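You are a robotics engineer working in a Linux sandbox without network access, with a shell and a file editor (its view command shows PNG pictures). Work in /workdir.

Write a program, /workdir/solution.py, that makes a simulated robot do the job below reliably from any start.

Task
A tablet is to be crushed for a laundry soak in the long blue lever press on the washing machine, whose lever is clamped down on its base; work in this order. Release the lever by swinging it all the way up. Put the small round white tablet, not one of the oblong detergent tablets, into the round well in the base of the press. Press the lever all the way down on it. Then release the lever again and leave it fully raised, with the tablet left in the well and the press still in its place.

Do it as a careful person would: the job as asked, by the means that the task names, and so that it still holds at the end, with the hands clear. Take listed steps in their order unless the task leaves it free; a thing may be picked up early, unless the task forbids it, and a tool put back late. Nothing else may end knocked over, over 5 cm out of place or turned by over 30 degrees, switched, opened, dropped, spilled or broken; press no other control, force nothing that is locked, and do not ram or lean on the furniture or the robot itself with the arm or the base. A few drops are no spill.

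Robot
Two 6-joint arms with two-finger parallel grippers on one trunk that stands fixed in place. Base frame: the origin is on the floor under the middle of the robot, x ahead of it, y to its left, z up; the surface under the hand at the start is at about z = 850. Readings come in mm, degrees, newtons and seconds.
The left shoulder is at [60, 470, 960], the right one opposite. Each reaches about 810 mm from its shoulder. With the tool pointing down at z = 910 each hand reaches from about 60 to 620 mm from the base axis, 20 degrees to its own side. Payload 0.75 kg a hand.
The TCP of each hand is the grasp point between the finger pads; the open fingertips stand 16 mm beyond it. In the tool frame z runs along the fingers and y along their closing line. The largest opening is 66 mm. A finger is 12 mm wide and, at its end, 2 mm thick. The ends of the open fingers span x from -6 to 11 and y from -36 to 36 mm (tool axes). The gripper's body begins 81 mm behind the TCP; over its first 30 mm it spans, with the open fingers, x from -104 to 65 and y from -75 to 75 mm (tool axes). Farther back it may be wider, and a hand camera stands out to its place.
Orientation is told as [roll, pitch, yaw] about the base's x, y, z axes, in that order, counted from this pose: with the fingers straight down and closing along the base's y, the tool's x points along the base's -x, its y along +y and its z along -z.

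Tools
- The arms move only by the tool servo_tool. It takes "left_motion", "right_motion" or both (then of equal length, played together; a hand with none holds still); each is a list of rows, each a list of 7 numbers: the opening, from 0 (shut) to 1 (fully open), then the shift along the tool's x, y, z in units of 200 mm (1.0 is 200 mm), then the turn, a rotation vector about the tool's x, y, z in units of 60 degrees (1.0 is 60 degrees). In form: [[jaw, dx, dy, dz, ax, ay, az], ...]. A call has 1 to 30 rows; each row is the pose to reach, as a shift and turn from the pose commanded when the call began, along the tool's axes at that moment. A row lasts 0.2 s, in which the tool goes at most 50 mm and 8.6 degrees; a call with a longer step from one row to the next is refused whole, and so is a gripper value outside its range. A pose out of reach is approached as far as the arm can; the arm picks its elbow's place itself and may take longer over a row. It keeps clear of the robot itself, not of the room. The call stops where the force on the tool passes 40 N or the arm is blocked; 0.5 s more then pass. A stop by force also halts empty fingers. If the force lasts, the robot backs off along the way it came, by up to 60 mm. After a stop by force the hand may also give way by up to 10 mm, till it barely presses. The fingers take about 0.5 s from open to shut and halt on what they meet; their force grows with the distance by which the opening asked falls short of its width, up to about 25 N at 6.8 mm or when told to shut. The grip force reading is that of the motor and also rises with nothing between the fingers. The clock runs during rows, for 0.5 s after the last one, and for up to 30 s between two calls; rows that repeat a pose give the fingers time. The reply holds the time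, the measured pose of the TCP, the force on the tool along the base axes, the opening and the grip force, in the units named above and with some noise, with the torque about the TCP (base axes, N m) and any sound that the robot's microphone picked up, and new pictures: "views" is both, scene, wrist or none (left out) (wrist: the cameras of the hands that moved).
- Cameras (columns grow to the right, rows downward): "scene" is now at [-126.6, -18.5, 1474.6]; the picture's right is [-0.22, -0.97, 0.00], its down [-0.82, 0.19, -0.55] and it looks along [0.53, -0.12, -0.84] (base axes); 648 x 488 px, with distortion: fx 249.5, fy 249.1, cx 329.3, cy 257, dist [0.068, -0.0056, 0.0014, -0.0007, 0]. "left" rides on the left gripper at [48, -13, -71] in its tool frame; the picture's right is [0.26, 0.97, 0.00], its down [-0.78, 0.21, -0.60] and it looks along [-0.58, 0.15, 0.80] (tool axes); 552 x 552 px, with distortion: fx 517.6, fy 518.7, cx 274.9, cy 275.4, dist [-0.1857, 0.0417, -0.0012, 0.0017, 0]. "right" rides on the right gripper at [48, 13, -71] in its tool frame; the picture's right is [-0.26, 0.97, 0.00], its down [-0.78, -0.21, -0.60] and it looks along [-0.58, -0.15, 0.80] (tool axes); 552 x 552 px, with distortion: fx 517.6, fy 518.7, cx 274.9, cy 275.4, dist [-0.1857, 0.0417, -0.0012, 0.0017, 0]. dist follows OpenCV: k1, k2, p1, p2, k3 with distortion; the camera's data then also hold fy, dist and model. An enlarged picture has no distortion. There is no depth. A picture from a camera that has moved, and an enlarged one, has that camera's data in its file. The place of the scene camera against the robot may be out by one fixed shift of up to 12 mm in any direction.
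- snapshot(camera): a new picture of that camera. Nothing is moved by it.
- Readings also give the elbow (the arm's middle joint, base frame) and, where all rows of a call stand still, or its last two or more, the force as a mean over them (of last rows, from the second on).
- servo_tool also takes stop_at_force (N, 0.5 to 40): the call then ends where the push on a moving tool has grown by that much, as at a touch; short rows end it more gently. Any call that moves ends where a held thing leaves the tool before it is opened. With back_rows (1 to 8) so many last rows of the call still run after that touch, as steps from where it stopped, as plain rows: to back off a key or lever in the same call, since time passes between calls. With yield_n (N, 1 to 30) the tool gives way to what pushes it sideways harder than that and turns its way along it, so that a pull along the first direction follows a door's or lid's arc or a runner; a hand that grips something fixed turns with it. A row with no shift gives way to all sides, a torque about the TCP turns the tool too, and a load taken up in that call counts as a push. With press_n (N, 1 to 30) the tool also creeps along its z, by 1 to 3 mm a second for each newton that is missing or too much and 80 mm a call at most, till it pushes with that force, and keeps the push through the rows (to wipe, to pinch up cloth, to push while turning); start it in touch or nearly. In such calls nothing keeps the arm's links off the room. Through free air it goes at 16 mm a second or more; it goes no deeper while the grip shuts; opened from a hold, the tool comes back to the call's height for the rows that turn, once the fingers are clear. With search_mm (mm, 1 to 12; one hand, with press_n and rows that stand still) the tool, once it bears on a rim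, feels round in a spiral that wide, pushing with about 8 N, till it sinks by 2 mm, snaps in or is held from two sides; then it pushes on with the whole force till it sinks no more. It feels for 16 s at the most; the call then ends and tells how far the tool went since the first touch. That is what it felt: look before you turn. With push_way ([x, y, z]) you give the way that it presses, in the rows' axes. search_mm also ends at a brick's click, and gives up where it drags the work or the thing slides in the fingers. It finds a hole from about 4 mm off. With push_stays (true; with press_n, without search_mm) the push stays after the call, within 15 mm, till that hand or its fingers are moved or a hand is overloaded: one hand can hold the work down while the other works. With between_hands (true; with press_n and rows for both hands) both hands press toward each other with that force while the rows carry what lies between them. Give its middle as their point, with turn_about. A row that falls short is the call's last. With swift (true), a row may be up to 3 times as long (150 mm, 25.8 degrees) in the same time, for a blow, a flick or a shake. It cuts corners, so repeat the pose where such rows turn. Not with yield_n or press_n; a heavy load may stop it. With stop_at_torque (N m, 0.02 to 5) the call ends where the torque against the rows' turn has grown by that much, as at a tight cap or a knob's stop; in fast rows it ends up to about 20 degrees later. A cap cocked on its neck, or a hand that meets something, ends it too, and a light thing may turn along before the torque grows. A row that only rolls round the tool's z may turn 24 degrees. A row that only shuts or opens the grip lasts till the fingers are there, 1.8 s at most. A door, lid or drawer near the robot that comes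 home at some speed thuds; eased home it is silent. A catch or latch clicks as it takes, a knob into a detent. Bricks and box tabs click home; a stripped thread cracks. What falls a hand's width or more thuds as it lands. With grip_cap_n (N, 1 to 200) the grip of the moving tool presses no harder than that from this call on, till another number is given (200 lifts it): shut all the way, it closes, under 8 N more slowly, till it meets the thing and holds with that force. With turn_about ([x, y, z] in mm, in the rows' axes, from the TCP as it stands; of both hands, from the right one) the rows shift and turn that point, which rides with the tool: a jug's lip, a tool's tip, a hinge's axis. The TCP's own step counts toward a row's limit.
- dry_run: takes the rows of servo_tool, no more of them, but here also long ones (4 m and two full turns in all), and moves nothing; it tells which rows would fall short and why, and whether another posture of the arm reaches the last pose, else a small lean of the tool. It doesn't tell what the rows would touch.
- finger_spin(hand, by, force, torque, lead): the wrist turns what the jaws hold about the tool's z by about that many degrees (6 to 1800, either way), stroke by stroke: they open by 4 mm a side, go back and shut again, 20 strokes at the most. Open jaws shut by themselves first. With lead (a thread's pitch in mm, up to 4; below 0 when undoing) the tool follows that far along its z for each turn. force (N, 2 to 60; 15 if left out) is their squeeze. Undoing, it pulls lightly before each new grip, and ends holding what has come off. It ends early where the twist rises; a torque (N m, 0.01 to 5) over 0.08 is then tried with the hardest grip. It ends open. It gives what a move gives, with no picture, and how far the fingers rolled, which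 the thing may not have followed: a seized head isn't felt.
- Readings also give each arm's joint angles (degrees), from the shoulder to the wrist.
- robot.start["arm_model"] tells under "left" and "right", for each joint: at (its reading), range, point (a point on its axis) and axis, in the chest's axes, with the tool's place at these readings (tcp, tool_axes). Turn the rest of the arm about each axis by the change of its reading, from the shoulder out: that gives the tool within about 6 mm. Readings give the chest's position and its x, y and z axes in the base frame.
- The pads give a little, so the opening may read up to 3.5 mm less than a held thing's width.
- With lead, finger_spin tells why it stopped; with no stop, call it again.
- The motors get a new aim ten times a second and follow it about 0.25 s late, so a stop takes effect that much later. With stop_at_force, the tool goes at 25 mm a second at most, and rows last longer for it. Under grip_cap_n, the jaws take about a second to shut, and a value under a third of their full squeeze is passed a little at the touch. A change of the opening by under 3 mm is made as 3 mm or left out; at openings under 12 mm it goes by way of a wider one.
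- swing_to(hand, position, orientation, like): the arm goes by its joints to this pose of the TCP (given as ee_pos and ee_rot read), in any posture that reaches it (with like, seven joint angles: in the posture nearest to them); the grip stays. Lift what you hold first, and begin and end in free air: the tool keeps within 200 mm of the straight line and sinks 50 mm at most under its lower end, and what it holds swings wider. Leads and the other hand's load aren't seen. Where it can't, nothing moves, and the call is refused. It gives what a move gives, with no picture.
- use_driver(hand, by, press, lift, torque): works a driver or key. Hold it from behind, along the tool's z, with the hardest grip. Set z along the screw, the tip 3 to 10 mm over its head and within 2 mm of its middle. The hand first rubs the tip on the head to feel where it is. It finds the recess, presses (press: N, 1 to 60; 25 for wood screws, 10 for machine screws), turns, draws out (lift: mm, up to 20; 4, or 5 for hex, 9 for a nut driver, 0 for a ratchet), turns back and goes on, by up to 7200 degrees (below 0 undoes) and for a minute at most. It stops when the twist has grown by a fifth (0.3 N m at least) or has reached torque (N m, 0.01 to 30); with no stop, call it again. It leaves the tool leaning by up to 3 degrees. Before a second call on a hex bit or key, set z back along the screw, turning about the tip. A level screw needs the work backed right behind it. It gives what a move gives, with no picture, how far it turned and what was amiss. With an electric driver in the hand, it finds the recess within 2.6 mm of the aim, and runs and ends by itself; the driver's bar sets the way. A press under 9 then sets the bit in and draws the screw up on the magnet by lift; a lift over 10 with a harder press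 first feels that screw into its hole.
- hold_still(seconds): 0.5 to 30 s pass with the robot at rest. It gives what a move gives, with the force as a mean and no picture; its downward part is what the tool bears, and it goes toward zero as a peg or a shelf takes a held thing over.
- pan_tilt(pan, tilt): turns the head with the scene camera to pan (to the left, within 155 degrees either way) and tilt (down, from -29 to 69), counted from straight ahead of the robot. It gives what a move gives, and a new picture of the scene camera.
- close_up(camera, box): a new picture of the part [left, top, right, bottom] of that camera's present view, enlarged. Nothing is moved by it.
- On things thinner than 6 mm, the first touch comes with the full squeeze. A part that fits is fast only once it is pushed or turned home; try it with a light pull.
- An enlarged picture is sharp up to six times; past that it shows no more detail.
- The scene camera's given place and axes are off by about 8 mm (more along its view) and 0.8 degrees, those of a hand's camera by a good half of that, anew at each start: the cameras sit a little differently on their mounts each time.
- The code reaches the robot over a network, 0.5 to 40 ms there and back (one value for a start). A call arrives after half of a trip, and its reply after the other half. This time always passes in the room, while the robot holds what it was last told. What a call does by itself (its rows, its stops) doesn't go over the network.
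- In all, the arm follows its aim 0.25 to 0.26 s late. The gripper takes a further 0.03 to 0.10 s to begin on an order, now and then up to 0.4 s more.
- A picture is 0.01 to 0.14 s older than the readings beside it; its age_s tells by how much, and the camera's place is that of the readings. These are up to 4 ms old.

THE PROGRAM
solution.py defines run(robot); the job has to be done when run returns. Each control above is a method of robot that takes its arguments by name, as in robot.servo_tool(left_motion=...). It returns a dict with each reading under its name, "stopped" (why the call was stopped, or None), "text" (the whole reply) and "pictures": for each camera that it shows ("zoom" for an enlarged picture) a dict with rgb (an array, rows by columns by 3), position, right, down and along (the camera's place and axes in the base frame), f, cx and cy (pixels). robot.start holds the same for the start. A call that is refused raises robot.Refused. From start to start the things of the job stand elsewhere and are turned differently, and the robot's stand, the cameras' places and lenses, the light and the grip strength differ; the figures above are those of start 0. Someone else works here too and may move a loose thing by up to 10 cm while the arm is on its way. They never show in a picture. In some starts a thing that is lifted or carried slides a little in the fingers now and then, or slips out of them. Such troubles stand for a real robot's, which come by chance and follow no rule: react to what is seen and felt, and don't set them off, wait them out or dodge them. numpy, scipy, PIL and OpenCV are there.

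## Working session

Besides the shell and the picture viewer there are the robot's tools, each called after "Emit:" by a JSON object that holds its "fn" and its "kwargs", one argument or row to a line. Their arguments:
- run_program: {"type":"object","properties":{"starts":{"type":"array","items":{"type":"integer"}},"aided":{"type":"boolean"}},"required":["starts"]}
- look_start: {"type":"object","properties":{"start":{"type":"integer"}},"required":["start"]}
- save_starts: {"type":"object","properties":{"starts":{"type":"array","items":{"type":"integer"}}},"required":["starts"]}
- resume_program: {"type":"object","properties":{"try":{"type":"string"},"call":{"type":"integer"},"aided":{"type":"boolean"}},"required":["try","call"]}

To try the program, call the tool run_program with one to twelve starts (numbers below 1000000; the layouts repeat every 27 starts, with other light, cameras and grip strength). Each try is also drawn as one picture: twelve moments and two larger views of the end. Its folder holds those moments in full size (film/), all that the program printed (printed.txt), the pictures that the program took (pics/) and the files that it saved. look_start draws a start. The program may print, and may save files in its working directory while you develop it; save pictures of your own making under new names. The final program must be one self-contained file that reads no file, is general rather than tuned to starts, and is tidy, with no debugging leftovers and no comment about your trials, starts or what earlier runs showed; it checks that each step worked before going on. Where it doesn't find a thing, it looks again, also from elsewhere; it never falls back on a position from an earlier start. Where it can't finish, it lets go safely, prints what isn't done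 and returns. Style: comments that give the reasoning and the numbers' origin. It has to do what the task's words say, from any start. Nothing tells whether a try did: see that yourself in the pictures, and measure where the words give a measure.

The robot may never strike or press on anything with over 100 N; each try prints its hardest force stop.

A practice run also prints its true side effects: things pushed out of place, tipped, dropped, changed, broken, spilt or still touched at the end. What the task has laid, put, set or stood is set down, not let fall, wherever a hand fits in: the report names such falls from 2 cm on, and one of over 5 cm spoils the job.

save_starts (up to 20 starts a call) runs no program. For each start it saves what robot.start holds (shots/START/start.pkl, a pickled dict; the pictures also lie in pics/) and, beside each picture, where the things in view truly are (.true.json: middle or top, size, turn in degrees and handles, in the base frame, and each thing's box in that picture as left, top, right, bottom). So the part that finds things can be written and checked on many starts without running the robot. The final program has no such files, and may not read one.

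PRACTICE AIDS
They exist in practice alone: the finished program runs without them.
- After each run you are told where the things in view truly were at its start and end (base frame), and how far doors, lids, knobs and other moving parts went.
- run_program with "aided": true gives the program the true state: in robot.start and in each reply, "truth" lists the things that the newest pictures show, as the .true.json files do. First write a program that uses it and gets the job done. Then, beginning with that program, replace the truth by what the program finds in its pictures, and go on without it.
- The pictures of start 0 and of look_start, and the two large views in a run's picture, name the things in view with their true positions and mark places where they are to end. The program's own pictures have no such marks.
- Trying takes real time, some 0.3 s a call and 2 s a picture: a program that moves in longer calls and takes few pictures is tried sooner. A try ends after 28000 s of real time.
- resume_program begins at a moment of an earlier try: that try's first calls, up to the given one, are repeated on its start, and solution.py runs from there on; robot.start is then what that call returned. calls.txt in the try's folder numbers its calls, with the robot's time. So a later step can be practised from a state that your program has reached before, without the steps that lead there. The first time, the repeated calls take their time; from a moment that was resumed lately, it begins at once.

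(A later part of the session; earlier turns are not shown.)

```bash
cd /workdir; cat dev/e11.py; cat runs/017_start0/printed.txt | head -150
```

```text
PARK=np.array([25,-10,85,0,75,-140.])
K=np.array([2.5,3.4,4.7,.9,2.0,1e9]);MID=(LAG_DOWN+LAG_UP)/2
def give(a,q,F):
    return np.degrees(a.forward(q,True)[2][:3]).T@F/1000/K
def both(robot,paths,**o):
    kw={}
    for a,cs in paths.items():
        p0,r0=a.forward(a.command)
        kw[a.side+'_motion']=np.array([[a.opening/FULL_OPEN,*((p-p0)@r0/200),*(rotvec(r0.T@r)/60)] for p,r in map(a.forward,cs)]).tolist()
    r=robot.servo_tool(swift=True,**kw,**o)
    for a,cs in paths.items():
        a.read(r);a.command=cs[-1]
        if r['stopped']:a.command=a.q+MID
    if r['stopped']:print('STOP',r['stopped'][:80])
    return not r['stopped']
LOG=[]
def run(robot):
    arms={s:Arm(robot,s) for s in('left','right')};W=World(robot,arms)
    W.overview=robot.pan_tilt(pan=0,tilt=45)['pictures']['scene']
    for s,a in arms.items():
        a.swing(PARK);a.find_mount([robot.start['pictures'][s],a.snapshot()])
    T={t['name']:t for t in robot.start['truth'] if 'centre' in t}
    W.state[:3]=T['pill crusher']['centre'][:2]+[0]
    ok=W.update(W.zoom([W.place([x,y,z]) for x in(-110,110) for y in(-40,40) for z in(0,45)],15));dbg_fit(W,'scene',ok)
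    a=arms['right'];h=arms['left']
    a.go(W.place([-40,-60,230]),leaning(30,10))
    p=W.place([-20,0,170]);a.go(p,leaning(40,0))
    ok=W.update(a.snapshot(),a);dbg_fit(W,'viewR',ok)
    def grip(th,r=178):
        return W.place(HINGE+turn(y=th)@[-r,0,1]),leaning(33+.3*th,W.state[2])
    a.go(W.place([-150,-90,190]),leaning(30,0))
    R=leaning(44,-108)@turn(z=90)
    if R[0,0]>0:R=R@turn(z=180)
    TIP=np.array([2.7,0,17]);hold=[-60,13,11]
    p=W.place(hold)-R@TIP-R[:,2]*90
    q,m=h.joints_for(p+[0,0,100],R,np.array([40,30,70,30,60,0.]));h.travel(q)
    h.go(p,R)
    ok=W.update(h.snapshot(),h);dbg_fit(W,'viewL',ok)
    p=W.place(hold)-R@TIP-R[:,2]*40
    h.go(p,R);h.settle(p,R)
    ok=W.update(h.snapshot(),h);dbg_fit(W,'preL',ok)
    h.jaws(0)
    p=W.place(hold)-R@TIP-R[:,2]*10
    h.go(p,R,step=10);h.settle(p,R)
    p=W.place(hold)-R@TIP
    h.go(p+R[:,2]*2,R,step=4);qh=h.q.copy()
    h.send([qh+MID+give(h,qh,[0,0,-12])]*2);rep(h,'hold',goal=p);qh=h.q.copy();ph=h.pose[0]
    p,R=grip(0);pp=p-50*R[:,2]
    a.go(pp,R);a.settle(pp,R)
    ok=W.update(a.snapshot(),a);dbg_fit(W,'pre',ok)
    a.jaws(48)
    p,R=grip(0);a.go(p,R,step=10);a.settle(p,R,1.5);rep(a,'at',goal=p)
    a.jaws(0)
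    def ang():
        l=(a.pose[0]-W.frame()[0])@W.frame()[1]-HINGE
        return np.degrees(np.arctan2(l[2],-l[0])),np.hypot(l[0],l[2])
    def resync(x):
        x.command=x.q+MID-give(x,x.q,x.force)
    def step(f,dth,rows=3,fh=27,tag=''):
        th=ang()[0];q=a.joints_for(*grip(th+dth))[0];tang=turn(y=th)@[0,0,1.]
        ca=q+MID+give(a,q,f*tang);ch=qh+MID+give(h,qh,[-.5*max(f-8,0)*tang[0],0,-fh])
        q0=a.q.copy()
        ok=both(robot,{a:list(np.linspace(a.command,ca,rows+1)[1:])+[ca]*2,h:list(np.linspace(h.command,ch,rows+1)[1:])+[ch]*2})
        if not ok:resync(a);resync(h)
        rad=unit((a.pose[0]-a.shoulder)*[1,1,0])
        print(f'{tag}f={f} th={np.round(ang(),1)} y={a.pose[0][1]:.1f} Ft={-a.force@tang:.1f} Frad={a.force@rad:.1f} F={a.force} dq={(a.q-q0)[1:3].round(2)} lag={a.command-a.q} | H {h.pose[0]-ph} {h.force}')
        return ok,ang()[0]-th
    f=20
    for k in range(26):
        ok,d=step(f,0,fh=min(27,f))
        if not ok:
            step(15,0,fh=24);step(70,3,rows=1,fh=30,tag='TUG ');step(15,0,fh=24);f-=6
        elif d<1:f+=2
        elif d>2.5:f-=2
        if ang()[0]>35:break
    f=-10
    for k in range(24):
        ok,d=step(f,0,fh=15)
        if not ok:break
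        if d>-1:f-=3
        elif d<-3:f+=2
        if ang()[0]<.7:break
    pickle.dump(LOG,open('LOG.pkl','wb'))
    both(robot,{a:[a.q+MID]*3,h:[h.command]*3})
    a.jaws(66,views='wrist');rep(a,'open')
    p,R=a.pose;a.go(p-70*R[:,2],R)
    W.zoom([W.place([x,y,z]) for x in(-160,110) for y in(-120,160) for z in(0,220)],5)
FIT scene ok=True 168/168 zz=6 ang=-0.0 press=[403.9  -3.9  -0.4] L=[0. 0. 0. 0. 0. 0.] R=[0. 0. 0. 0. 0. 0.]
FIT viewR ok=True 143/158 zz=2 ang=0.6 press=[402.    1.5  -0.1] L=[0. 0. 0. 0. 0. 0.] R=[-0.3 -0.1 -0.2 -1.3 -0.4  3.2]
FIT viewL ok=True 108/111 zz=1 ang=0.0 press=[403.9  -0.1  -0.4] L=[-0.  -0.3 -0.1 -0.6 -0.8  1.9] R=[-0.5 -0.1 -0.1 -1.4 -0.4  3.3]
FIT preL ok=True 91/100 zz=0 ang=0.1 press=[404.   -0.3  -0.4] L=[-0.1 -0.2 -0.1 -0.5 -0.8  1.8] R=[-0.5 -0.1 -0.1 -1.4 -0.4  3.2]
hold t=49.1 p=[349.7  22.7 874. ] err=[-0.7 -0.9  0.7] lag=[ 0.   0.3  0.6 -1.6  0.   0.1] F=[ 14.7 -14.5  11.2] T=[-0.11, 0.29, -0.25] w=0.0 g=17.1 
FIT pre ok=True 36/44 zz=7 ang=-0.1 press=[405.6  -0.1   0. ] L=[-0.1 -0.2 -0.2 -0.5 -1.   2.1] R=[-0.8  0.1 -0.5 -1.3 -0.6  3. ]
at t=58.4 p=[307.4   0.3 888.1] err=[-0.2  0.4  1.1] lag=[ 0.1 -2.4 -0.6 -0.5 -0.2  0. ] F=[ 0.6 -1.2 -7. ] T=[-0.12, 0.11, -0.13] w=48.0 g=0.1 
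f=20 th=[  0.8 178.3] y=-0.1 Ft=17.1 Frad=-0.2 F=[ -0.7   0.1 -17.1] dq=[-0.   0.1] lag=[-0.1 -4.7 -1.2 -2.2 -0.2 -0.2] | H [0.8 2.  0.2] [ 6.7 -3.8 22.6]
f=22 th=[  0.9 178.3] y=0.1 Ft=16.3 Frad=11.1 F=[  2.1  11.4 -16.3] dq=[-0.1  0.1] lag=[-0.1 -5.  -1.4 -2.3 -0.1 -0.1] | H [0.8 2.1 0.2] [ 5.4 -1.6 24.4]
f=24 th=[  1.2 178.2] y=0.2 Ft=18.8 Frad=-1.3 F=[ -1.9  -0.5 -18.8] dq=[-0.1 -0.1] lag=[-0.1 -5.2 -1.4 -2.6 -0.1 -0. ] | H [0.9 2.3 0.2] [ 0.4  1.9 27.3]
f=26 th=[  1.7 178. ] y=0.5 Ft=27.6 Frad=-5.4 F=[ -2.   -5.  -27.6] dq=[-0.  -0.2] lag=[-0.2 -5.6 -1.4 -2.7 -0.3  0.1] | H [1.2 2.2 0. ] [ 3.8 -2.5 30.5]
f=28 th=[  1.9 177.9] y=0.9 Ft=28.5 Frad=3.2 F=[ -1.5   4.4 -28.5] dq=[-0. -0.] lag=[-0.2 -6.  -1.5 -2.9 -0.2 -0.1] | H [1.3 2.4 0. ] [ 1.7 -0.1 29.8]
f=30 th=[  2.4 177.2] y=1.5 Ft=29.2 Frad=4.8 F=[ -1.    6.  -29.2] dq=[-0.  -0.1] lag=[-0.3 -6.4 -1.5 -2.8 -0.2 -0.3] | H [2.  3.4 0.3] [ 8.  -2.6 31.3]
f=32 th=[  2.8 177.2] y=1.6 Ft=29.0 Frad=12.6 F=[ -0.9  14.7 -29. ] dq=[-0.  -0.1] lag=[-0.4 -6.8 -1.6 -3.  -0.3 -0.2] | H [2.1 3.5 0.3] [ 7.4 -1.1 32.2]
f=34 th=[  3.4 176.6] y=1.9 Ft=33.0 Frad=2.6 F=[ -3.2   4.6 -32.9] dq=[-0.  -0.2] lag=[-0.5 -7.1 -1.6 -3.1 -0.4 -0.2] | H [2.5 3.6 0.4] [ 5.9 -0.3 32.1]
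STOP stopped in row 5 (right hand): the arm was blocked; the commanded pose is now th
f=36 th=[  3.7 175.9] y=2.4 Ft=-1.4 Frad=2.5 F=[-0.2  2.9  1.4] dq=[ 0.  -0.1] lag=[-0.3 -1.2  0.2  0.1  0.3 -0. ] | H [3.4 3.9 0.3] [0.2 0.  0.7]
f=15 th=[  3.8 175.8] y=2.4 Ft=14.3 Frad=18.7 F=[  4.   19.  -14.6] dq=[-0.1  0.1] lag=[-0.3 -4.4 -0.4 -0.9  0.  -0.5] | H [3.5 4.1 0.4] [ 4.1 -1.7 29.1]
STOP stopped in row 3 (right hand): the force on the tool passed its limit at 40 N (t
TUG f=70 th=[ 10.6 169.2] y=7.1 Ft=-4.8 Frad=9.0 F=[2.7 8.8 4.6] dq=[-0.4 -1.8] lag=[-0.4 -0.7  0.8  1.   0.9 -0. ] | H [9.3 8.1 0.6] [-3.6  3.   0.2]
f=15 th=[ 10.3 170.9] y=5.9 Ft=14.8 Frad=33.5 F=[  8.2  33.7 -16.6] dq=[-0.4  0.4] lag=[-0.4 -5.  -0.1 -0.4  0.9 -0.9] | H [7.2 7.5 0.3] [10.7  1.2 30.7]
STOP stopped in row 3 (right hand): the force on the tool passed its limit at 40 N (t
f=30 th=[ 10.3 170.9] y=5.8 Ft=-2.6 Frad=7.0 F=[1.3 7.2 2.4] dq=[-0.   0.1] lag=[-0.5 -1.   0.5  0.5  0.7 -0. ] | H [7.  7.1 0.3] [-0.2  0.8  1.7]
f=15 th=[ 10.4 171.4] y=5.6 Ft=20.1 Frad=14.7 F=[  5.3  13.8 -21.4] dq=[-0.1  0.1] lag=[-0.3 -4.8 -0.2 -0.5  0.9 -0.7] | H [6.7 7.1 0.4] [-0.3  3.9 26. ]
STOP stopped in row 3 (right hand): the force on the tool passed its limit at 40 N (t
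TUG f=70 th=[ 18.  166.6] y=9.1 Ft=-6.7 Frad=12.5 F=[ 4.8 11.6  5.9] dq=[-0.6 -1.6] lag=[-0.3 -0.5  1.   1.5  1.1 -0. ] | H [10.4  8.6  0.8] [-0.5  0.5 -0.2]
f=15 th=[ 17.8 170.1] y=6.7 Ft=17.8 Frad=20.6 F=[  4.4  21.1 -20.1] dq=[-0.5  0.2] lag=[-0.6 -4.9 -0.3 -0.9  1.6 -0.4] | H [5.8 6.7 0.3] [ 5.7  2.1 28.5]
f=24 th=[ 18.  170.4] y=6.4 Ft=27.7 Frad=11.0 F=[  0.2  12.5 -29.2] dq=[-0.1 -0.1] lag=[-1.1 -6.1 -0.9 -2.5  1.4 -0.1] | H [5.5 6.5 0.2] [ 4.4  4.1 28.1]
f=26 th=[ 18.2 170.5] y=6.5 Ft=29.3 Frad=9.4 F=[ -0.3  10.9 -30.7] dq=[-0. -0.] lag=[-1.2 -6.4 -1.  -2.8  1.4  0. ] | H [5.5 6.4 0.1] [ 2.8  7.2 30.6]
f=28 th=[ 18.6 170.7] y=6.3 Ft=29.7 Frad=8.7 F=[ -2.3  11.2 -30.5] dq=[-0.1 -0.1] lag=[-1.4 -6.7 -1.1 -3.2  1.3  0.2] | H [5.6 6.3 0.2] [11.6  2.6 35.6]
f=30 th=[ 19.3 170.5] y=6.2 Ft=31.6 Frad=7.0 F=[ -4.4  10.5 -31.9] dq=[ 0.  -0.2] lag=[-1.5 -7.  -1.1 -3.4  1.1  0.2] | H [5.6 6.3 0.2] [ 3.8  6.9 33.1]
STOP stopped in row 5 (right hand): the arm was blocked; the commanded pose is now th
f=32 th=[ 20.  170.3] y=6.5 Ft=1.3 Frad=-1.1 F=[-0.7 -0.9 -1.1] dq=[-0.  -0.2] lag=[-0.  -1.7 -0.2 -0.3 -0.1  0. ] | H [5.7 6.  0.3] [-0.8  0.9  0.4]
f=15 th=[ 19.8 172.1] y=4.9 Ft=12.7 Frad=25.4 F=[  4.5  26.6 -15.2] dq=[-0.1 -0.1] lag=[-0.8 -4.9 -0.1 -1.4  0.6  0.2] | H [4.1 4.9 0.2] [-4.3  5.  25.3]
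STOP stopped in row 3 (right hand): the force on the tool passed its limit at 40 N (t
TUG f=70 th=[ 28.5 168.2] y=5.0 Ft=-9.2 Frad=14.0 F=[ 5.6 12.9  7.8] dq=[-0.6 -1. ] lag=[-0.3 -0.3  1.2  2.   1.3 -0. ] | H [5.6 5.9 0.1] [ 1.8 -0.3  0.9]
f=15 th=[ 28.7 168.8] y=4.4 Ft=16.5 Frad=11.1 F=[  1.5  12.  -19.6] dq=[-0.3 -0.8] lag=[-1.  -4.7 -0.7 -1.1  1.4 -0.6] | H [5.3 5.6 0.2] [-5.5  9.5 27.2]
f=26 th=[ 29.3 168.9] y=4.5 Ft=31.0 Frad=1.5 F=[ -6.    5.3 -32.1] dq=[ 0.  -0.4] lag=[-1.9 -6.2 -1.1 -3.6  1.2  0.1] | H [5.4 5.1 0.2] [-1.1  9.4 28.4]
f=28 th=[ 31.1 168.9] y=5.2 Ft=29.3 Frad=2.6 F=[ -6.6   6.9 -29.9] dq=[-0.1 -0.5] lag=[-2.  -6.4 -0.9 -3.7  1.1  0.2] | H [5.7 5.2 0.3] [ 7.8  5.2 31.3]
f=28 th=[ 33.4 168.7] y=5.7 Ft=27.5 Frad=5.2 F=[ -6.4   9.9 -28.3] dq=[-0.  -0.8] lag=[-2.1 -6.4 -0.7 -3.8  1.1  0.6] | H [6.2 5.  0.7] [ 2.9  6.2 30.7]
f=28 th=[ 35.5 169. ] y=5.7 Ft=28.5 Frad=5.7 F=[ -5.3   9.9 -30.6] dq=[-0.1 -0.6] lag=[-2.3 -6.3 -0.8 -3.8  1.2  0.4] | H [6.2 5.  0.7] [ 4.   7.3 32.1]
f=-10 th=[ 34.6 171.8] y=3.4 Ft=-7.8 Frad=8.0 F=[12.9  1.6  0.4] dq=[-0.2 -0.1] lag=[ 1.4 -1.3  1.   2.   0.9 -0.6] | H [2.6 3.6 0.2] [-1.6  5.4 19.4]
f=-13 th=[ 34.4 172.4] y=2.7 Ft=-15.6 Frad=17.8 F=[16.2 11.   7.8] dq=[-0.2  0.3] lag=[ 1.7 -0.7  1.3  2.7  0.8 -0.5] | H [1.9 3.3 0.1] [-2.4  5.6 18.8]
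f=-16 th=[ 34.1 173. ] y=2.2 Ft=-12.3 Frad=3.4 F=[14.  -4.4  5.3] dq=[-0.1  0.2] lag=[ 2.  -0.1  1.3  3.1  0.8 -0.4] | H [1.1 2.9 0.3] [-3.1  5.9 19.6]
f=-19 th=[ 33.6 174.6] y=2.0 Ft=-16.4 Frad=5.8 F=[16.2 -2.9  8.9] dq=[-0.2  0.4] lag=[ 2.2  0.5  1.2  3.7  0.9 -0.4] | H [0.6 2.6 0.5] [-3.3  6.  20.6]
f=-22 th=[ 32.2 175.3] y=1.9 Ft=-22.2 Frad=13.9 F=[17.1  6.1 15.3] dq=[-0.   0.3] lag=[ 2.4  0.9  1.2  3.7  1.  -0.2] | H [0.3 2.2 0.6] [-3.6  6.4 20.2]
f=-22 th=[ 31.1 175.5] y=2.0 Ft=-22.0 Frad=14.3 F=[16.8  6.8 15.4] dq=[0.  0.4] lag=[ 2.4  1.   1.3  3.7  0.9 -0.2] | H [0.1 2.2 0.6] [-3.2  6.3 20.7]
f=-22 th=[ 30.7 175.9] y=2.0 Ft=-20.4 Frad=6.1 F=[15.1 -1.7 14.7] dq=[ 0.1 -0.1] lag=[2.4 1.  1.8 3.6 0.6 0.1] | H [-0.1  2.1  0.7] [-4.7  6.4 19.6]
f=-25 th=[ 29. 177.] y=1.9 Ft=-22.4 Frad=8.7 F=[16.2  0.7 16.4] dq=[-0.   0.6] lag=[ 2.5  1.5  1.5  3.6  0.8 -0.2] | H [-0.7  2.   0.6] [-4.8  5.8 19.3]
f=-25 th=[ 27.6 177. ] y=1.8 Ft=-20.3 Frad=2.8 F=[14.7 -5.1 15.1] dq=[0.2 0.2] lag=[ 2.4  1.4  1.8  3.7  0.5 -0. ] | H [-0.8  1.9  0.6] [-4.6  6.1 19. ]
f=-25 th=[ 26.5 177.2] y=1.7 Ft=-22.7 Frad=8.5 F=[15.4  1.  17.6] dq=[0.  0.5] lag=[ 2.2  1.6  1.7  3.9  0.5 -0.2] | H [-1.1  1.8  0.6] [-4.6  6.3 19.1]
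f=-25 th=[ 25.3 177.5] y=1.7 Ft=-22.8 Frad=6.9 F=[14.9 -0.5 18.1] dq=[0.1 0.2] lag=[2.2 1.6 1.9 3.6 0.4 0.1] | H [-1.2  1.8  0.6] [-5.   6.  19.6]
f=-25 th=[ 24.2 177.2] y=1.4 Ft=-22.9 Frad=9.5 F=[15.1  2.4 18.2] dq=[-0.   0.6] lag=[2.2 1.7 1.6 3.7 0.7 0.2] | H [-1.6  1.4  0.5] [-5.4  5.8 19.4]
f=-25 th=[ 23.3 177.2] y=1.6 Ft=-22.9 Frad=9.7 F=[16.1  2.1 17.9] dq=[0.1 0.3] lag=[2.1 1.8 1.6 3.8 0.7 0. ] | H [-1.7  1.3  0.5] [-6.   5.7 19.3]
f=-28 th=[ 20.7 178.1] y=1.4 Ft=-23.1 Frad=8.1 F=[14.2  1.4 19. ] dq=[0.3 0.5] lag=[2.1 2.  1.6 3.7 0.8 0. ] | H [-2.6  0.9  0.3] [-5.6  4.9 19.1]
f=-28 th=[ 17.9 177.6] y=1.4 Ft=-22.1 Frad=7.0 F=[13.1  0.8 18.7] dq=[0.5 0.5] lag=[1.9 1.8 1.8 3.6 0.7 0.2] | H [-2.7  0.8  0.2] [-5.5  6.5 19.1]
f=-28 th=[ 15.2 177.3] y=1.6 Ft=-21.3 Frad=4.2 F=[11.9 -1.7 18.5] dq=[0.6 0.3] lag=[1.7 1.7 2.1 3.5 0.3 0.3] | H [-2.7  0.8  0.1] [-5.3  5.4 18.6]
f=-28 th=[ 13.1 177.4] y=1.6 Ft=-20.7 Frad=1.2 F=[10.7 -4.4 18.5] dq=[0.4 0.5] lag=[1.4 1.7 2.2 3.7 0.2 0.1] | H [-2.7  0.8  0. ] [-5.7  5.3 18.1]
f=-28 th=[ 11.4 177.6] y=1.4 Ft=-21.3 Frad=7.2 F=[11.9  1.8 19.1] dq=[0.1 0.5] lag=[1.3 1.9 2.2 3.5 0.3 0.2] | H [-2.7  0.8  0.1] [-6.2  5.4 19.4]
f=-28 th=[  9.6 177.2] y=1.6 Ft=-22.0 Frad=4.9 F=[ 9.5  0.5 20.5] dq=[0.4 0.2] lag=[1.1 1.8 2.3 3.4 0.2 0. ] | H [-2.7  0.8  0. ] [-6.4  5.5 18.1]
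f=-28 th=[  8.2 177.5] y=1.5 Ft=-22.0 Frad=4.4 F=[ 9.1  0.1 20.8] dq=[0.1 0.5] lag=[ 1.   2.1  2.1  3.4  0.4 -0. ] | H [-2.7  0.8  0. ] [-5.5  5.8 18.4]
f=-28 th=[  6.7 177.5] y=1.5 Ft=-19.5 Frad=-1.3 F=[ 8.  -5.7 18.6] dq=[0.2 0.3] lag=[ 0.9  2.1  1.9  3.3  0.6 -0.1] | H [-2.7  0.7  0. ] [-5.4  5.2 18.8]
f=-28 th=[  5.2 177.1] y=1.5 Ft=-22.6 Frad=2.8 F=[ 7.  -0.5 21.9] dq=[ 0.4 -0. ] lag=[0.8 2.  2.1 3.1 0.4 0.1] | H [-2.7  0.8  0. ] [-6.1  5.1 19.6]
f=-28 th=[  3.7 177.5] y=1.7 Ft=-19.9 Frad=-4.9 F=[ 5.6 -8.5 19.5] dq=[0.3 0.3] lag=[ 0.5  2.   2.1  3.3  0.4 -0.1] | H [-2.7  0.7  0. ] [-5.9  4.6 18.6]
f=-28 th=[  2.4 177.2] y=1.5 Ft=-22.2 Frad=3.8 F=[ 5.3  1.5 21.9] dq=[0.1 0.2] lag=[0.6 2.2 2.  2.6 0.6 0. ] | H [-2.6  0.7  0. ] [-5.5  4.9 19. ]
open t=140.1 p=[304.2  10.9 896.8] lag=[-0.6 -1.5  0.5 -0.   1.2  0.6] F=[ 1.3 -1.  -4.3] T=[0.02, 0.1, -0.07] w=66.0 g=0.0 
```

```bash
cd /workdir; cut -c1-190 runs/017_start1/printed.txt | head -50; echo; cut -c1-190 runs/017_start2/printed.txt | head -50; cat shots/0/pics/000_scene.true.json | head -120
```

```text
FIT scene ok=True 171/171 zz=6 ang=-0.0 press=[439.5 -11.2  -0.3] L=[0. 0. 0. 0. 0. 0.] R=[0. 0. 0. 0. 0. 0.]
FIT viewR ok=True 151/157 zz=5 ang=-0.0 press=[437.9   5.5  -0. ] L=[0. 0. 0. 0. 0. 0.] R=[-0.1 -0.3 -0.   2.  -2.3 -2.4]
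FIT viewL ok=True 106/116 zz=4 ang=-0.1 press=[441.2   1.5  -0.3] L=[-0.6 -0.4  0.1 -1.4  1.8 -2.3] R=[-0.6 -0.5  0.3  1.9 -2.3 -2.5]
FIT preL ok=True 78/100 zz=1 ang=-0.0 press=[440.5   1.9  -0.2] L=[-0.8 -0.3  0.  -1.3  2.2 -2.4] R=[-0.5 -0.5  0.3  2.  -2.3 -2.6]
hold t=49.3 p=[387.5  24.5 873.7] err=[ 0.8 -1.   0.5] lag=[ 0.   0.4  0.8 -1.5 -0.1  0. ] F=[11.  -8.4 14.6] T=[-0.03, 0.37, -0.45] w=0.0 g=25.1 
FIT pre ok=True 34/43 zz=7 ang=0.7 press=[443.    2.5   0.3] L=[-0.9 -0.2 -0.  -1.2  2.  -2.1] R=[-0.6 -0.2 -0.2  1.8 -2.5 -3. ]
at t=64.5 p=[344.2   1.6 886.5] err=[-0.8 -0.4 -0.5] lag=[-0.2 -2.5  0.1 -0.2 -0.3 -0. ] F=[ 6.7 20.7 -3.6] T=[-0.06, 0.02, -0.06] w=48.0 g=0.1 
f=20 th=[  0.2 178.7] y=1.1 Ft=21.1 Frad=8.3 F=[  2.9   7.9 -21.1] dq=[-0.   0.1] lag=[-0.1 -4.6 -1.7 -2.1  0.1 -0.4] | H [ 1.7  1.1 -0.1] [-0.8 -0.5 19.1]
f=22 th=[  0.4 179. ] y=1.3 Ft=24.3 Frad=-8.2 F=[ -3.   -7.8 -24.3] dq=[-0.  -0.1] lag=[-0.1 -4.9 -1.7 -2.4 -0.1 -0.2] | H [ 1.7  1.1 -0.1] [ 2.1 -2.9 24.1]
f=24 th=[  0.5 178.9] y=1.2 Ft=26.3 Frad=-8.5 F=[ -3.6  -7.7 -26.3] dq=[-0. -0.] lag=[-0.1 -5.2 -1.8 -2.6 -0.1 -0.2] | H [ 1.8  1.2 -0.2] [ 12.7 -10.7  28.5]
f=26 th=[  1.  179.2] y=2.2 Ft=28.9 Frad=-4.7 F=[ -3.7  -3.3 -28.9] dq=[-0.  -0.1] lag=[-0.3 -5.6 -1.8 -2.6 -0.1 -0.2] | H [ 1.7  2.2 -0.3] [ 4.8 -3.8 28.7]
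f=28 th=[  1.1 178.9] y=2.7 Ft=28.5 Frad=4.4 F=[ -0.7   5.6 -28.5] dq=[ 0.  -0.1] lag=[-0.3 -6.  -1.9 -2.9 -0.  -0.1] | H [ 1.9  2.4 -0.3] [ 1.4 -0.5 29.1]
f=30 th=[  1.3 178.7] y=2.9 Ft=28.0 Frad=17.5 F=[  2.3  19.  -28.1] dq=[ 0.  -0.1] lag=[-0.3 -6.4 -2.  -3.1 -0.  -0.1] | H [ 2.1  2.7 -0.3] [ 1.6  0.2 29.1]
f=32 th=[  1.7 178.1] y=3.2 Ft=32.3 Frad=7.4 F=[ -0.1   8.7 -32.3] dq=[-0.1  0. ] lag=[-0.4 -6.7 -2.1 -3.1  0.1 -0.1] | H [ 2.6  3.5 -0.4] [-3.   3.7 28.3]
f=34 th=[  2.5 178. ] y=4.0 Ft=34.7 Frad=-0.9 F=[ -2.8   0.6 -34.6] dq=[ 0.  -0.4] lag=[-0.5 -7.1 -1.9 -3.2 -0.3 -0.1] | H [ 3.2  3.7 -0.2] [ 1.9  0.2 28.9]
STOP stopped in row 5 (right hand): the arm was blocked; the commanded pose is now th
f=36 th=[  3.2 176.5] y=4.5 Ft=0.2 Frad=-0.6 F=[-0.4 -0.5 -0.2] dq=[ 0.  -0.3] lag=[-0.  -1.5 -0.1 -0.1 -0.1  0. ] | H [4.  4.6 0.3] [-1.9  2.1  1.3]
f=15 th=[  3.2 176.7] y=4.6 Ft=14.2 Frad=11.6 F=[  2.1  12.3 -14.3] dq=[ 0.  -0.1] lag=[-0.3 -4.5 -0.4 -1.1 -0.1 -0.1] | H [ 4.2  4.6 -0.2] [ 0.5  0.9 25.8]
STOP stopped in row 2 (right hand): the force on the tool passed its limit at 40 N (t
TUG f=70 th=[  6.  173.4] y=5.5 Ft=-3.6 Frad=7.1 F=[2.6 6.7 3.5] dq=[-0.3 -0.1] lag=[-0.3 -0.8  0.6  0.8  0.7 -0. ] | H [6.4 5.2 0.5] [ 3.6 -3.6  0.2]
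f=15 th=[  6.1 173.9] y=5.0 Ft=18.9 Frad=1.6 F=[  1.4   1.  -19.2] dq=[-0.4 -0. ] lag=[-0.2 -4.4 -0.6 -1.2  0.7  0.3] | H [ 5.1  4.  -0.1] [ 5.4  2.2 28.8]
f=30 th=[  6.2 174. ] y=5.2 Ft=31.7 Frad=8.9 F=[  1.6   9.4 -32.1] dq=[ 0.  -0.1] lag=[-0.4 -6.8 -1.5 -3.3  0.6  0.4] | H [ 5.1  4.1 -0.1] [-3.   9.3 30.6]
f=32 th=[  6.3 173.8] y=5.2 Ft=33.0 Frad=9.6 F=[  0.7  10.8 -33.3] dq=[-0.  -0.1] lag=[-0.5 -7.1 -1.6 -3.7  0.6  0.5] | H [ 5.3  4.1 -0.1] [ 6.6  1.  31.8]
STOP stopped in row 3 (right hand): the arm was blocked; the commanded pose is now th
f=34 th=[  6.7 172.8] y=5.0 Ft=-2.7 Frad=6.6 F=[1.4 6.9 2.6] dq=[-0.1  0.1] lag=[-0.5 -1.   0.5  0.5  0.7 -0. ] | H [5.8 4.6 0.2] [-4.9  4.9  0.1]
f=15 th=[  6.6 174.5] y=5.8 Ft=21.3 Frad=-3.1 F=[ -0.5  -3.3 -21.4] dq=[ 0.  -0.1] lag=[-0.2 -4.5 -0.5 -1.6  0.7  0.3] | H [ 4.4  5.1 -0.2] [ 17.6 -11.5  31.5]
STOP stopped in row 2 (right hand): the force on the tool passed its limit at 40 N (t
TUG f=70 th=[ 10.1 171.7] y=7.4 Ft=-2.8 Frad=7.0 F=[1.4 7.4 2.7] dq=[-0.4  0.1] lag=[-0.6 -1.   0.5  0.5  0.7 -0. ] | H [6.5 7.4 0.6] [-3.7  3.5  0.3]
f=15 th=[ 10.1 175.9] y=7.3 Ft=17.5 Frad=5.4 F=[  2.    5.1 -18.1] dq=[-0.1 -1. ] lag=[-0.5 -4.6 -0.1 -1.9  0.5  0. ] | H [ 1.9  5.8 -0.1] [13.3 -4.8 30.6]
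f=28 th=[ 10.4 175.7] y=7.8 Ft=32.9 Frad=-11.0 F=[ -6.7  -8.8 -32.2] dq=[ 0.1 -0.3] lag=[-0.9 -6.7 -0.8 -4.   0.3  0.3] | H [ 2.   5.8 -0.2] [10.4  0.  36.1]
STOP stopped in row 3 (left hand): the force on the tool passed its limit at 42 N (th
f=30 th=[ 11.1 175.4] y=7.4 Ft=-3.7 Frad=9.8 F=[3.  9.6 3.2] dq=[-0.  -0.4] lag=[-0.5 -0.9  0.7  0.8  1.  -0. ] | H [2.2 6.  0.2] [-2.4  3.8  0.5]
f=15 th=[ 11.  175.2] y=7.8 Ft=13.3 Frad=25.9 F=[  7.8  25.6 -15.1] dq=[-0.1  0.7] lag=[-0.7 -4.7 -0.4 -1.2  0.8 -0.6] | H [ 2.7  6.2 -0.3] [ 2.2  3.8 30.2]
STOP stopped in row 2 (right hand): the force on the tool passed its limit at 40 N (t
TUG f=70 th=[ 13.1 173. ] y=7.8 Ft=-4.5 Frad=4.7 F=[1.9 4.3 4.2] dq=[-0.4  0.3] lag=[-0.1 -0.8  0.5  0.8  0.4 -0. ] | H [4.2 6.4 0.6] [-0.7  0.7  0. ]
f=15 th=[ 13.1 174.5] y=6.6 Ft=20.1 Frad=4.5 F=[  1.5   4.4 -21. ] dq=[-0.1 -0.4] lag=[-0.6 -4.5 -0.7 -1.4  1.  -0.6] | H [ 3.   5.4 -0.1] [ 9.8 -1.3 31. ]
f=24 th=[ 13.5 174.6] y=6.9 Ft=32.4 Frad=-8.9 F=[ -6.9  -6.2 -31.7] dq=[ 0.  -0.3] lag=[-1.  -5.9 -1.  -3.   0.6  0.1] | H [3.  5.1 0. ] [ 4.2  0.4 30. ]
f=26 th=[ 13.8 174.6] y=6.8 Ft=29.9 Frad=4.8 F=[ -3.8   8.  -29.8] dq=[-0.  -0.2] lag=[-1.1 -6.2 -1.  -3.5  0.5  0.4] | H [ 3.1  5.  -0.1] [ 3.9  3.5 32.3]
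f=28 th=[ 14.  174.6] y=6.8 Ft=31.5 Frad=3.6 F=[ -3.9   6.6 -31.5] dq=[-0.  -0.1] lag=[-1.2 -6.6 -1.2 -3.9  0.6  0.4] | H [ 3.2  5.  -0.1] [ 1.7  5.3 32.2]
f=30 th=[ 14.2 174.3] y=7.2 Ft=30.7 Frad=12.0 F=[ -1.8  15.2 -31.2] dq=[ 0.1 -0.2] lag=[-1.3 -7.  -1.1 -4.2  0.5  0.5] | H [ 3.3  4.9 -0.1] [ 7.2  2.  33.8]
f=32 th=[ 14.8 174.2] y=6.7 Ft=33.9 Frad=4.1 F=[ -4.4   7.5 -33.9] dq=[-0.1  0. ] lag=[-1.5 -7.2 -1.3 -4.   0.3  0.5] | H [ 3.4  4.9 -0.1] [ 6.2  2.7 34.3]
STOP stopped in row 4 (right hand): the arm was blocked; the commanded pose is now th
f=34 th=[ 15.1 173.7] y=6.7 Ft=-1.5 Frad=0.7 F=[-0.4  1.1  1.7] dq=[ 0.  -0.1] lag=[-0.2 -1.2  0.1  0.1  0.1 -0. ] | H [3.5 5.3 0.5] [-2.1  3.   1.2]
f=15 th=[ 14.9 174.2] y=6.4 Ft=11.1 Frad=30.0 F=[  8.1  30.3 -13.7] dq=[-0.   0.1] lag=[-0.8 -4.7 -0.3 -1.4  0.4 -0. ] | H [3.4 5.1 0. ] [-3.7  4.3 26.9]
STOP stopped in row 2 (right hand): the force on the tool passed its limit at 40 N (t
TUG f=70 th=[ 20.5 171.7] y=6.9 Ft=-11.4 Frad=19.3 F=[ 7.9 17.8  9.7] dq=[-0.8 -0.4] lag=[-0.7  0.1  1.6  2.4  1.8 -0. ] | H [3.9 5.1 0.4] [-3.7  3.3  0.2]
f=15 th=[ 20.3 172.1] y=7.5 Ft=21.7 Frad=3.3 F=[  0.4   3.7 -23.3] dq=[-0.1 -0.1] lag=[-0.9 -4.5 -1.  -1.1  1.7 -0.5] | H [ 3.5  4.8 -0.3] [15.8 -5.8 30.4]
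f=28 th=[ 21.2 172.4] y=8.2 Ft=32.6 Frad=-2.2 F=[ -7.6   2.2 -32. ] dq=[-0.1 -0.3] lag=[-1.7 -6.3 -1.5 -3.5  1.5 -0.5] | H [ 3.6  5.  -0.3] [ 6.5  4.7 32.4]
STOP stopped in row 5 (right hand): the arm was blocked; the commanded pose is now th
f=30 th=[ 21.8 172. ] y=8.5 Ft=-3.7 Frad=4.6 F=[1.1 4.8 3.5] dq=[-0.  -0.1] lag=[-0.4 -0.9  0.4  0.6  0.5 -0. ] | H [3.7 5.6 0.5] [-2.7  4.   0.8]

FIT scene ok=True 165/171 zz=7 ang=-0.0 press=[435.8  26.4   0.6] L=[0. 0. 0. 0. 0. 0.] R=[0. 0. 0. 0. 0. 0.]
FIT viewR ok=True 148/159 zz=1 ang=0.0 press=[435.5  34.    0.7] L=[0. 0. 0. 0. 0. 0.] R=[-0.  -0.2 -0.1  1.2 -0.8 -1.5]
FIT viewL ok=True 110/117 zz=8 ang=0.2 press=[444.1  26.5  -0.2] L=[-0.9 -0.7  0.2  0.4 -0.1 -1.7] R=[-1.  -0.4  0.1  1.1 -0.8 -1.5]
FIT preL ok=True 78/102 zz=2 ang=0.1 press=[445.   25.9  -0.2] L=[-0.9 -0.5  0.1  0.7 -0.3 -2. ] R=[-1.1 -0.4  0.1  1.1 -0.8 -1.5]
hold t=42.9 p=[391.8  47.9 874.5] err=[ 0.6 -1.6  1.2] lag=[-0.   0.3  0.9 -1.2 -0.3 -0.5] F=[ 1.6 -1.4 11.1] T=[-0.17, 0.21, -0.04] w=0.0 g=22.4 
FIT pre ok=True 33/39 zz=15 ang=0.9 press=[448.8  27.2   0.7] L=[-1.1 -0.5  0.1  0.8 -0.6 -1.5] R=[-1.4  0.2 -1.1  1.3 -1.  -2.5]
at t=54.5 p=[350.9  25.2 886. ] err=[ 0.1 -0.8 -1. ] lag=[ 0.2 -2.4 -0.7 -0.2 -0.3  0.2] F=[ 0.   2.2 -4.2] T=[-0.38, 0.18, -0.26] w=48.0 g=0.1 
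f=20 th=[  0.4 177.9] y=25.8 Ft=14.9 Frad=12.0 F=[  3.7  11.7 -14.9] dq=[-0.   0.1] lag=[ 0.  -4.9 -1.3 -2.3 -0.2  0.1] | H [3.4 2.6 0.4] [ 13.5 -10.8  22.4]
f=22 th=[  0.6 178.3] y=26.0 Ft=22.0 Frad=-15.9 F=[ -4.9 -15.5 -22. ] dq=[-0.  -0.1] lag=[-0.1 -5.2 -1.3 -2.5 -0.4  0.1] | H [3.2 3.  0.4] [ 3.9 -2.7 23.4]
f=24 th=[  0.8 178.3] y=26.1 Ft=23.2 Frad=-7.5 F=[ -2.8  -7.1 -23.2] dq=[-0.1  0.1] lag=[-0.1 -5.6 -1.5 -2.7 -0.3  0.2] | H [3.2 3.1 0.5] [ 2.9 -3.3 24.9]
f=26 th=[  1.  178.2] y=26.4 Ft=29.2 Frad=-5.5 F=[ -3.   -4.6 -29.2] dq=[ 0.1 -0.2] lag=[-0.1 -6.  -1.5 -2.9 -0.4  0.1] | H [3.6 3.3 0.5] [ 2.8 -2.  27.3]
STOP stopped in row 5 (right hand): the force on the tool passed its limit at 40 N (t
f=28 th=[  1.5 177.1] y=27.6 Ft=-0.1 Frad=-2.8 F=[-0.7 -2.8  0.1] dq=[ 0.  -0.1] lag=[ 0.2 -1.5 -0.2 -0.1 -0.3  0. ] | H [4.2 4.5 0.1] [-1.3  2.1  1.4]
f=15 th=[  1.6 177.7] y=27.2 Ft=14.2 Frad=10.9 F=[  3.1  10.8 -14.3] dq=[-0.1 -0. ] lag=[-0.2 -4.3 -0.7 -1.4 -0.2  0. ] | H [3.8 4.2 0.1] [-0.1  0.6 24.3]
STOP stopped in row 3 (right hand): the force on the tool passed its limit at 40 N (t
TUG f=70 th=[  9.  172.4] y=31.3 Ft=-8.4 Frad=16.7 F=[ 5.5 16.2  8.2] dq=[-0.6 -1.8] lag=[-0.8  0.1  1.4  1.7  1.7 -0. ] | H [6.8 6.  0.8] [-0.3  2.2 -0.3]
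f=15 th=[  9.  172.8] y=31.7 Ft=17.5 Frad=22.1 F=[  7.1  21.5 -18.8] dq=[-0.3  0.5] lag=[-0.5 -4.9 -0.4 -0.6  1.1 -0.7] | H [6.2 6.3 0.4] [ 5.6 -1.8 28.9]
STOP stopped in row 4 (right hand): the force on the tool passed its limit at 40 N (t
f=22 th=[  9.  172.6] y=32.0 Ft=-0.4 Frad=0.7 F=[-0.4  1.1  0.5] dq=[-0.1  0.1] lag=[-0.2 -1.4  0.  -0.   0.1 -0. ] | H [6.1 6.7 0.5] [-5.3  5.1  0.4]
f=15 th=[  9.1 175.7] y=30.2 Ft=18.8 Frad=4.1 F=[  1.    4.2 -19.2] dq=[-0.2 -0. ] lag=[-0.6 -4.6 -0.5 -1.1  0.4 -0.1] | H [3.3 4.9 0.4] [-7.7  9.7 28.4]
STOP stopped in row 3 (right hand): the force on the tool passed its limit at 40 N (t
TUG f=70 th=[ 17.3 171.2] y=32.0 Ft=-11.8 Frad=20.8 F=[ 8.6 19.1 10.6] dq=[-0.8 -1.4] lag=[-0.5  0.4  1.7  2.5  2.  -0. ] | H [5.5 6.2 0.5] [-0.1  0.3  0.3]
f=15 th=[ 17.4 171.6] y=32.1 Ft=18.3 Frad=14.3 F=[  2.6  15.1 -20. ] dq=[-0.3  0.1] lag=[-0.8 -4.6 -1.  -0.7  1.9 -0.6] | H [5.4 6.2 0.2] [-0.4  8.4 28.9]
f=16 th=[ 17.5 171.8] y=32.1 Ft=20.3 Frad=12.4 F=[  2.9  12.7 -22.2] dq=[-0.  -0.1] lag=[-0.9 -4.8 -1.  -1.1  1.8 -0.5] | H [5.5 6.1 0.3] [ 0.9  6.8 21.3]
f=18 th=[ 17.6 171.6] y=32.1 Ft=21.9 Frad=15.7 F=[  3.6  16.2 -24.1] dq=[-0. -0.] lag=[-1.  -5.1 -1.2 -1.4  1.9 -0.3] | H [5.6 5.9 0.3] [ 3.8  4.4 23.5]
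f=20 th=[ 17.8 171.5] y=32.5 Ft=19.2 Frad=23.7 F=[  3.9  25.4 -21.4] dq=[-0.  -0.1] lag=[-1.1 -5.4 -1.3 -1.9  2.  -0.3] | H [5.8 6.  0.4] [-4.1  9.1 21.5]
f=22 th=[ 17.8 171.4] y=32.5 Ft=22.8 Frad=20.6 F=[  3.7  21.8 -25.1] dq=[-0. -0.] lag=[-1.2 -5.7 -1.5 -2.3  2.  -0.3] | H [5.8 6.  0.4] [ 4.   6.1 26.6]
STOP stopped in row 5 (right hand): the force on the tool passed its limit at 40 N (t
f=24 th=[ 17.9 171.1] y=32.4 Ft=2.7 Frad=-7.2 F=[-2.7 -6.8 -2. ] dq=[-0.1  0.1] lag=[ 0.3 -1.9 -0.5 -0.6 -0.7  0. ] | H [5.7 5.9 0.6] [-5.4  4.6  1.3]
f=15 th=[ 17.6 174.9] y=29.3 Ft=10.7 Frad=25.1 F=[  3.1  27.5 -12.2] dq=[-0.1  0. ] lag=[-1.  -4.4 -1.1 -1.4  0.8 -0.6] | H [2.5 3.4 0.3] [ 9.2 -5.3 27.3]
Traceback (most recent call last):
  File "solution.py", line 621, in run
    step(15,0,fh=24);step(70,3,rows=1,fh=30,tag='TUG ');step(15,0,fh=24);f-=6
                     ~~~~^^^^^^^^^^^^^^^^^^^^^^^^^^^^^^
  File "solution.py", line 612, in step
    ok=both(robot,{a:list(np.linspace(a.command,ca,rows+1)[1:])+[ca]*2,h:list(np.linspace(h.command,ch,rows+1)[1:])+[ch]*2})
  File "solution.py", line 559, in both
    r=robot.servo_tool(swift=True,**kw,**o)
Refused: row 1 steps farther than a row can; nothing moved
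{"time_s": 0.0, "things": [{"name": "crusher lever", "centre": [396.0, 0.0, 885.0], "handles": [[314.0, 0.0, 888.0]], "moves": "turns", "axis": [0.0, -1.0, 0.0], "pivot": [479.0, 0.0, 886.0], "now": 0.0, "shut_open": [-100.0, 0.0], "box": [278, 201, 296, 251]}, {"name": "tablet", "centre": [389.0, -120.0, 879.0], "size": [18.0, 18.0, 6.0], "yaw": 90.0, "tilt": 0, "foot_top_z": [876.0, 882.0], "box": [321, 218, 327, 222]}, {"name": "pill crusher", "top": [429.0, 0.0, 863.0], "size": [40.0, 40.0], "yaw": -90.0}, {"name": "gall soap bar", "centre": [389.0, -120.0, 863.0], "size": [82.0, 54.0, 26.0], "yaw": 90.0, "tilt": 0, "foot_top_z": [850.0, 876.0], "box": [311, 214, 338, 233]}, {"name": "button", "centre": [409.0, 100.0, 852.0], "size": [26.0, 26.0, 4.0], "yaw": 90.0, "tilt": 0, "foot_top_z": [850.0, 854.0], "box": [252, 229, 260, 236]}, {"name": "pill crusher", "centre": [399.0, 0.0, 872.0], "size": [75.0, 200.0, 45.0], "yaw": -90.0, "tilt": 0, "foot_top_z": [850.0, 895.0], "box": [273, 198, 304, 256]}, {"name": "sponge", "centre": [500.0, -280.0, 866.0], "corners": [[463.0, -241.0, 853.0], [478.0, -329.0, 853.0], [537.0, -319.0, 853.0], [522.0, -231.0, 867.0]], "top_z": 882.0, "box": [346, 180, 379, 205]}, {"name": "washing machine program dial", "centre": [299.0, -65.0, 776.0], "handles": [[297.0, -65.0, 776.0]], "moves": "turns", "axis": [1.0, 0.0, 0.0], "pivot": [309.0, -65.0, 776.0], "now": -0.0, "shut_open": [0.0, 315.0], "box": [306, 257, 321, 270]}, {"name": "washing machine power button", "centre": [307.0, -220.0, 760.0], "handles": [[305.0, -220.0, 760.0]], "moves": "slides", "axis": [1.0, 0.0, 0.0], "now": -0.0, "shut_open": [0.0, 2.0]}, {"name": "washing machine soap drawer", "centre": [390.0, 116.0, 770.0], "handles": [[285.0, 120.0, 751.0]], "moves": "slides",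 "axis": [-1.0, 0.0, 0.0], "now": 0.0, "shut_open": [0.0, 200.0], "box": [218, 255, 291, 287]}, {"name": "bottle cap", "centre": [659.0, 20.0, 1063.0], "size": [38.0, 38.0, 16.0], "yaw": -90.0, "tilt": 0, "foot_top_z": [1055.0, 1071.0], "box": [253, 114, 267, 126]}, {"name": "dosing cup", "centre": [559.0, 140.0, 880.0], "size": [60.0, 57.0, 60.0], "yaw": 90.0, "tilt": 0, "foot_top_z": [850.0, 910.0], "box": [226, 181, 248, 206]}, {"name": "washing machine start button", "centre": [307.0, -325.0, 760.0], "handles": [[305.0, -325.0, 760.0]], "moves": "slides", "axis": [1.0, 0.0, 0.0], "now": -0.0, "shut_open": [0.0, 2.0]}, {"name": "tumble dryer start button", "centre": [287.0, 305.0, 760.0], "handles": [[285.0, 305.0, 760.0]], "moves": "slides", "axis": [1.0, 0.0, 0.0], "now": -0.0, "shut_open": [0.0, 2.0]}]}
```

View /workdir/start0/pics/000_scene.png

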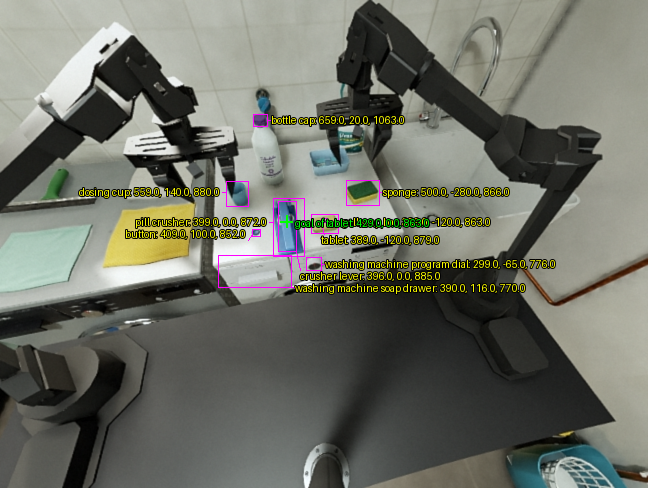

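```bash
cd /workdir; grep -n "press_n\|yield_n\|push_stays" dev/e*.py | cut -c1-220; grep -h -o "stopped in row.*" runs/*/printed.txt | awk '{ if (length($0)>100) print }' | sed 's/[0-9]\+/N/g' | sort | uniq -c | sort -rn | head -8; cat dev/e10.py | sed -n 1,200p | tail -45
```

```text
      5 stopped in row N (left hand): the force on the tool passed its limit at N N (the readings are from after the stop); the commanded pose is now the measured one
      1 stopped in row N (right hand): the held thing left the tool; the commanded pose is now the measured one
      1 stopped in row N (right hand): the force on the tool passed its limit at N N (the readings are from after the stop); the commanded pose is now the measured one
    ok=W.update(h.snapshot(),h);dbg_fit(W,'preL',ok)
    h.jaws(0)
    p=W.place(hold)-R@TIP-R[:,2]*10
    h.go(p,R,step=10);h.settle(p,R)
    p=W.place(hold)-R@TIP
    h.go(p+R[:,2]*2,R,step=4);qh=h.q.copy()
    h.send([qh+MID+give(h,qh,[0,0,-12])]*2);rep(h,'hold',goal=p);qh=h.q.copy();ph=h.pose[0]
    p,R=grip(0);pp=p-50*R[:,2]
    a.go(pp,R);a.settle(pp,R)
    ok=W.update(a.snapshot(),a);dbg_fit(W,'pre',ok)
    a.jaws(48)
    p,R=grip(0);a.go(p,R,step=10);a.settle(p,R,1.5);rep(a,'at',goal=p)
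    a.jaws(0)
    def ang():
        l=(a.pose[0]-W.frame()[0])@W.frame()[1]-HINGE
        return np.degrees(np.arctan2(l[2],-l[0])),np.hypot(l[0],l[2])
    f=16;bias=np.zeros(6);th=0;lag=MID.copy();hb=np.zeros(3);q=a.q
    for k in range(24):
        new=min(th+(4 if k<3 else 8),102);ca=[];ch=[]
        for t in np.linspace(th,new,4)[1:]:
            qq=a.joints_for(*grip(t),q)[0];lag=np.clip(lag+10*(qq-q),LAG_DOWN,LAG_UP);q=qq
            tang=turn(y=t)@[0,0,1.];rad=turn(y=t)@[1.,0,0]
            ca.append(q+lag+bias+give(a,q,f*tang+6*np.sin(np.radians(t))*rad))
            ch.append(qh+MID+give(h,qh,hb+[-.5*f*tang[0],0,-27]))
        ok=both(robot,{a:ca+ca[-1:],h:ch+ch[-1:]},views='wrist' if k%2 else 'none');th=new
        LOG.append(('load',th,a.q.copy(),a.command.copy(),a.force,a.reply['right_wrist_torque']))
        LOG.append(('hold',th,h.q.copy(),h.command.copy(),h.force,a.reply['left_wrist_torque']))
        rep(a,f'th{th:.0f} {np.round(ang(),1)} f={f:.1f} b={bias}',goal=grip(th)[0]);rep(h,f'     H hb={hb}',goal=ph)
        if ok:
            d=q-a.q;g=give(a,q,tang);w=K*[1,1,1,1,1,0];df=(g*w)@d/((g*w)@g)
            f+=.8*df;bias+=.4*(d-g*df)*[1,1,1,1,1,0]
            hb[:2]=np.clip(hb[:2]+.3*(ph-h.pose[0])[:2],-8,8)
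        else:
            th=ang()[0];q=a.q
        if k%2:
            st=W.state.copy(),W.covariance.copy();W.loosen(6,3);W.angle=ang()[0]
            ok=W.update(a.reply['pictures']['left'],h,angle_spread=4);dbg_fit(W,'hold',ok)
            W.state,W.covariance=st
            for s_,x in arms.items():x.offset=W.state[W.OFFSETS[s_]]
        if th>=102:break
    pickle.dump(LOG,open('LOG.pkl','wb'))
    both(robot,{a:[a.q+MID]*3,h:[h.command]*3})
    a.jaws(66,views='wrist');rep(a,'open')
    p,R=a.pose;a.go(p-70*R[:,2],R)
    W.zoom([W.place([x,y,z]) for x in(-160,110) for y in(-120,160) for z in(0,220)],5)
```

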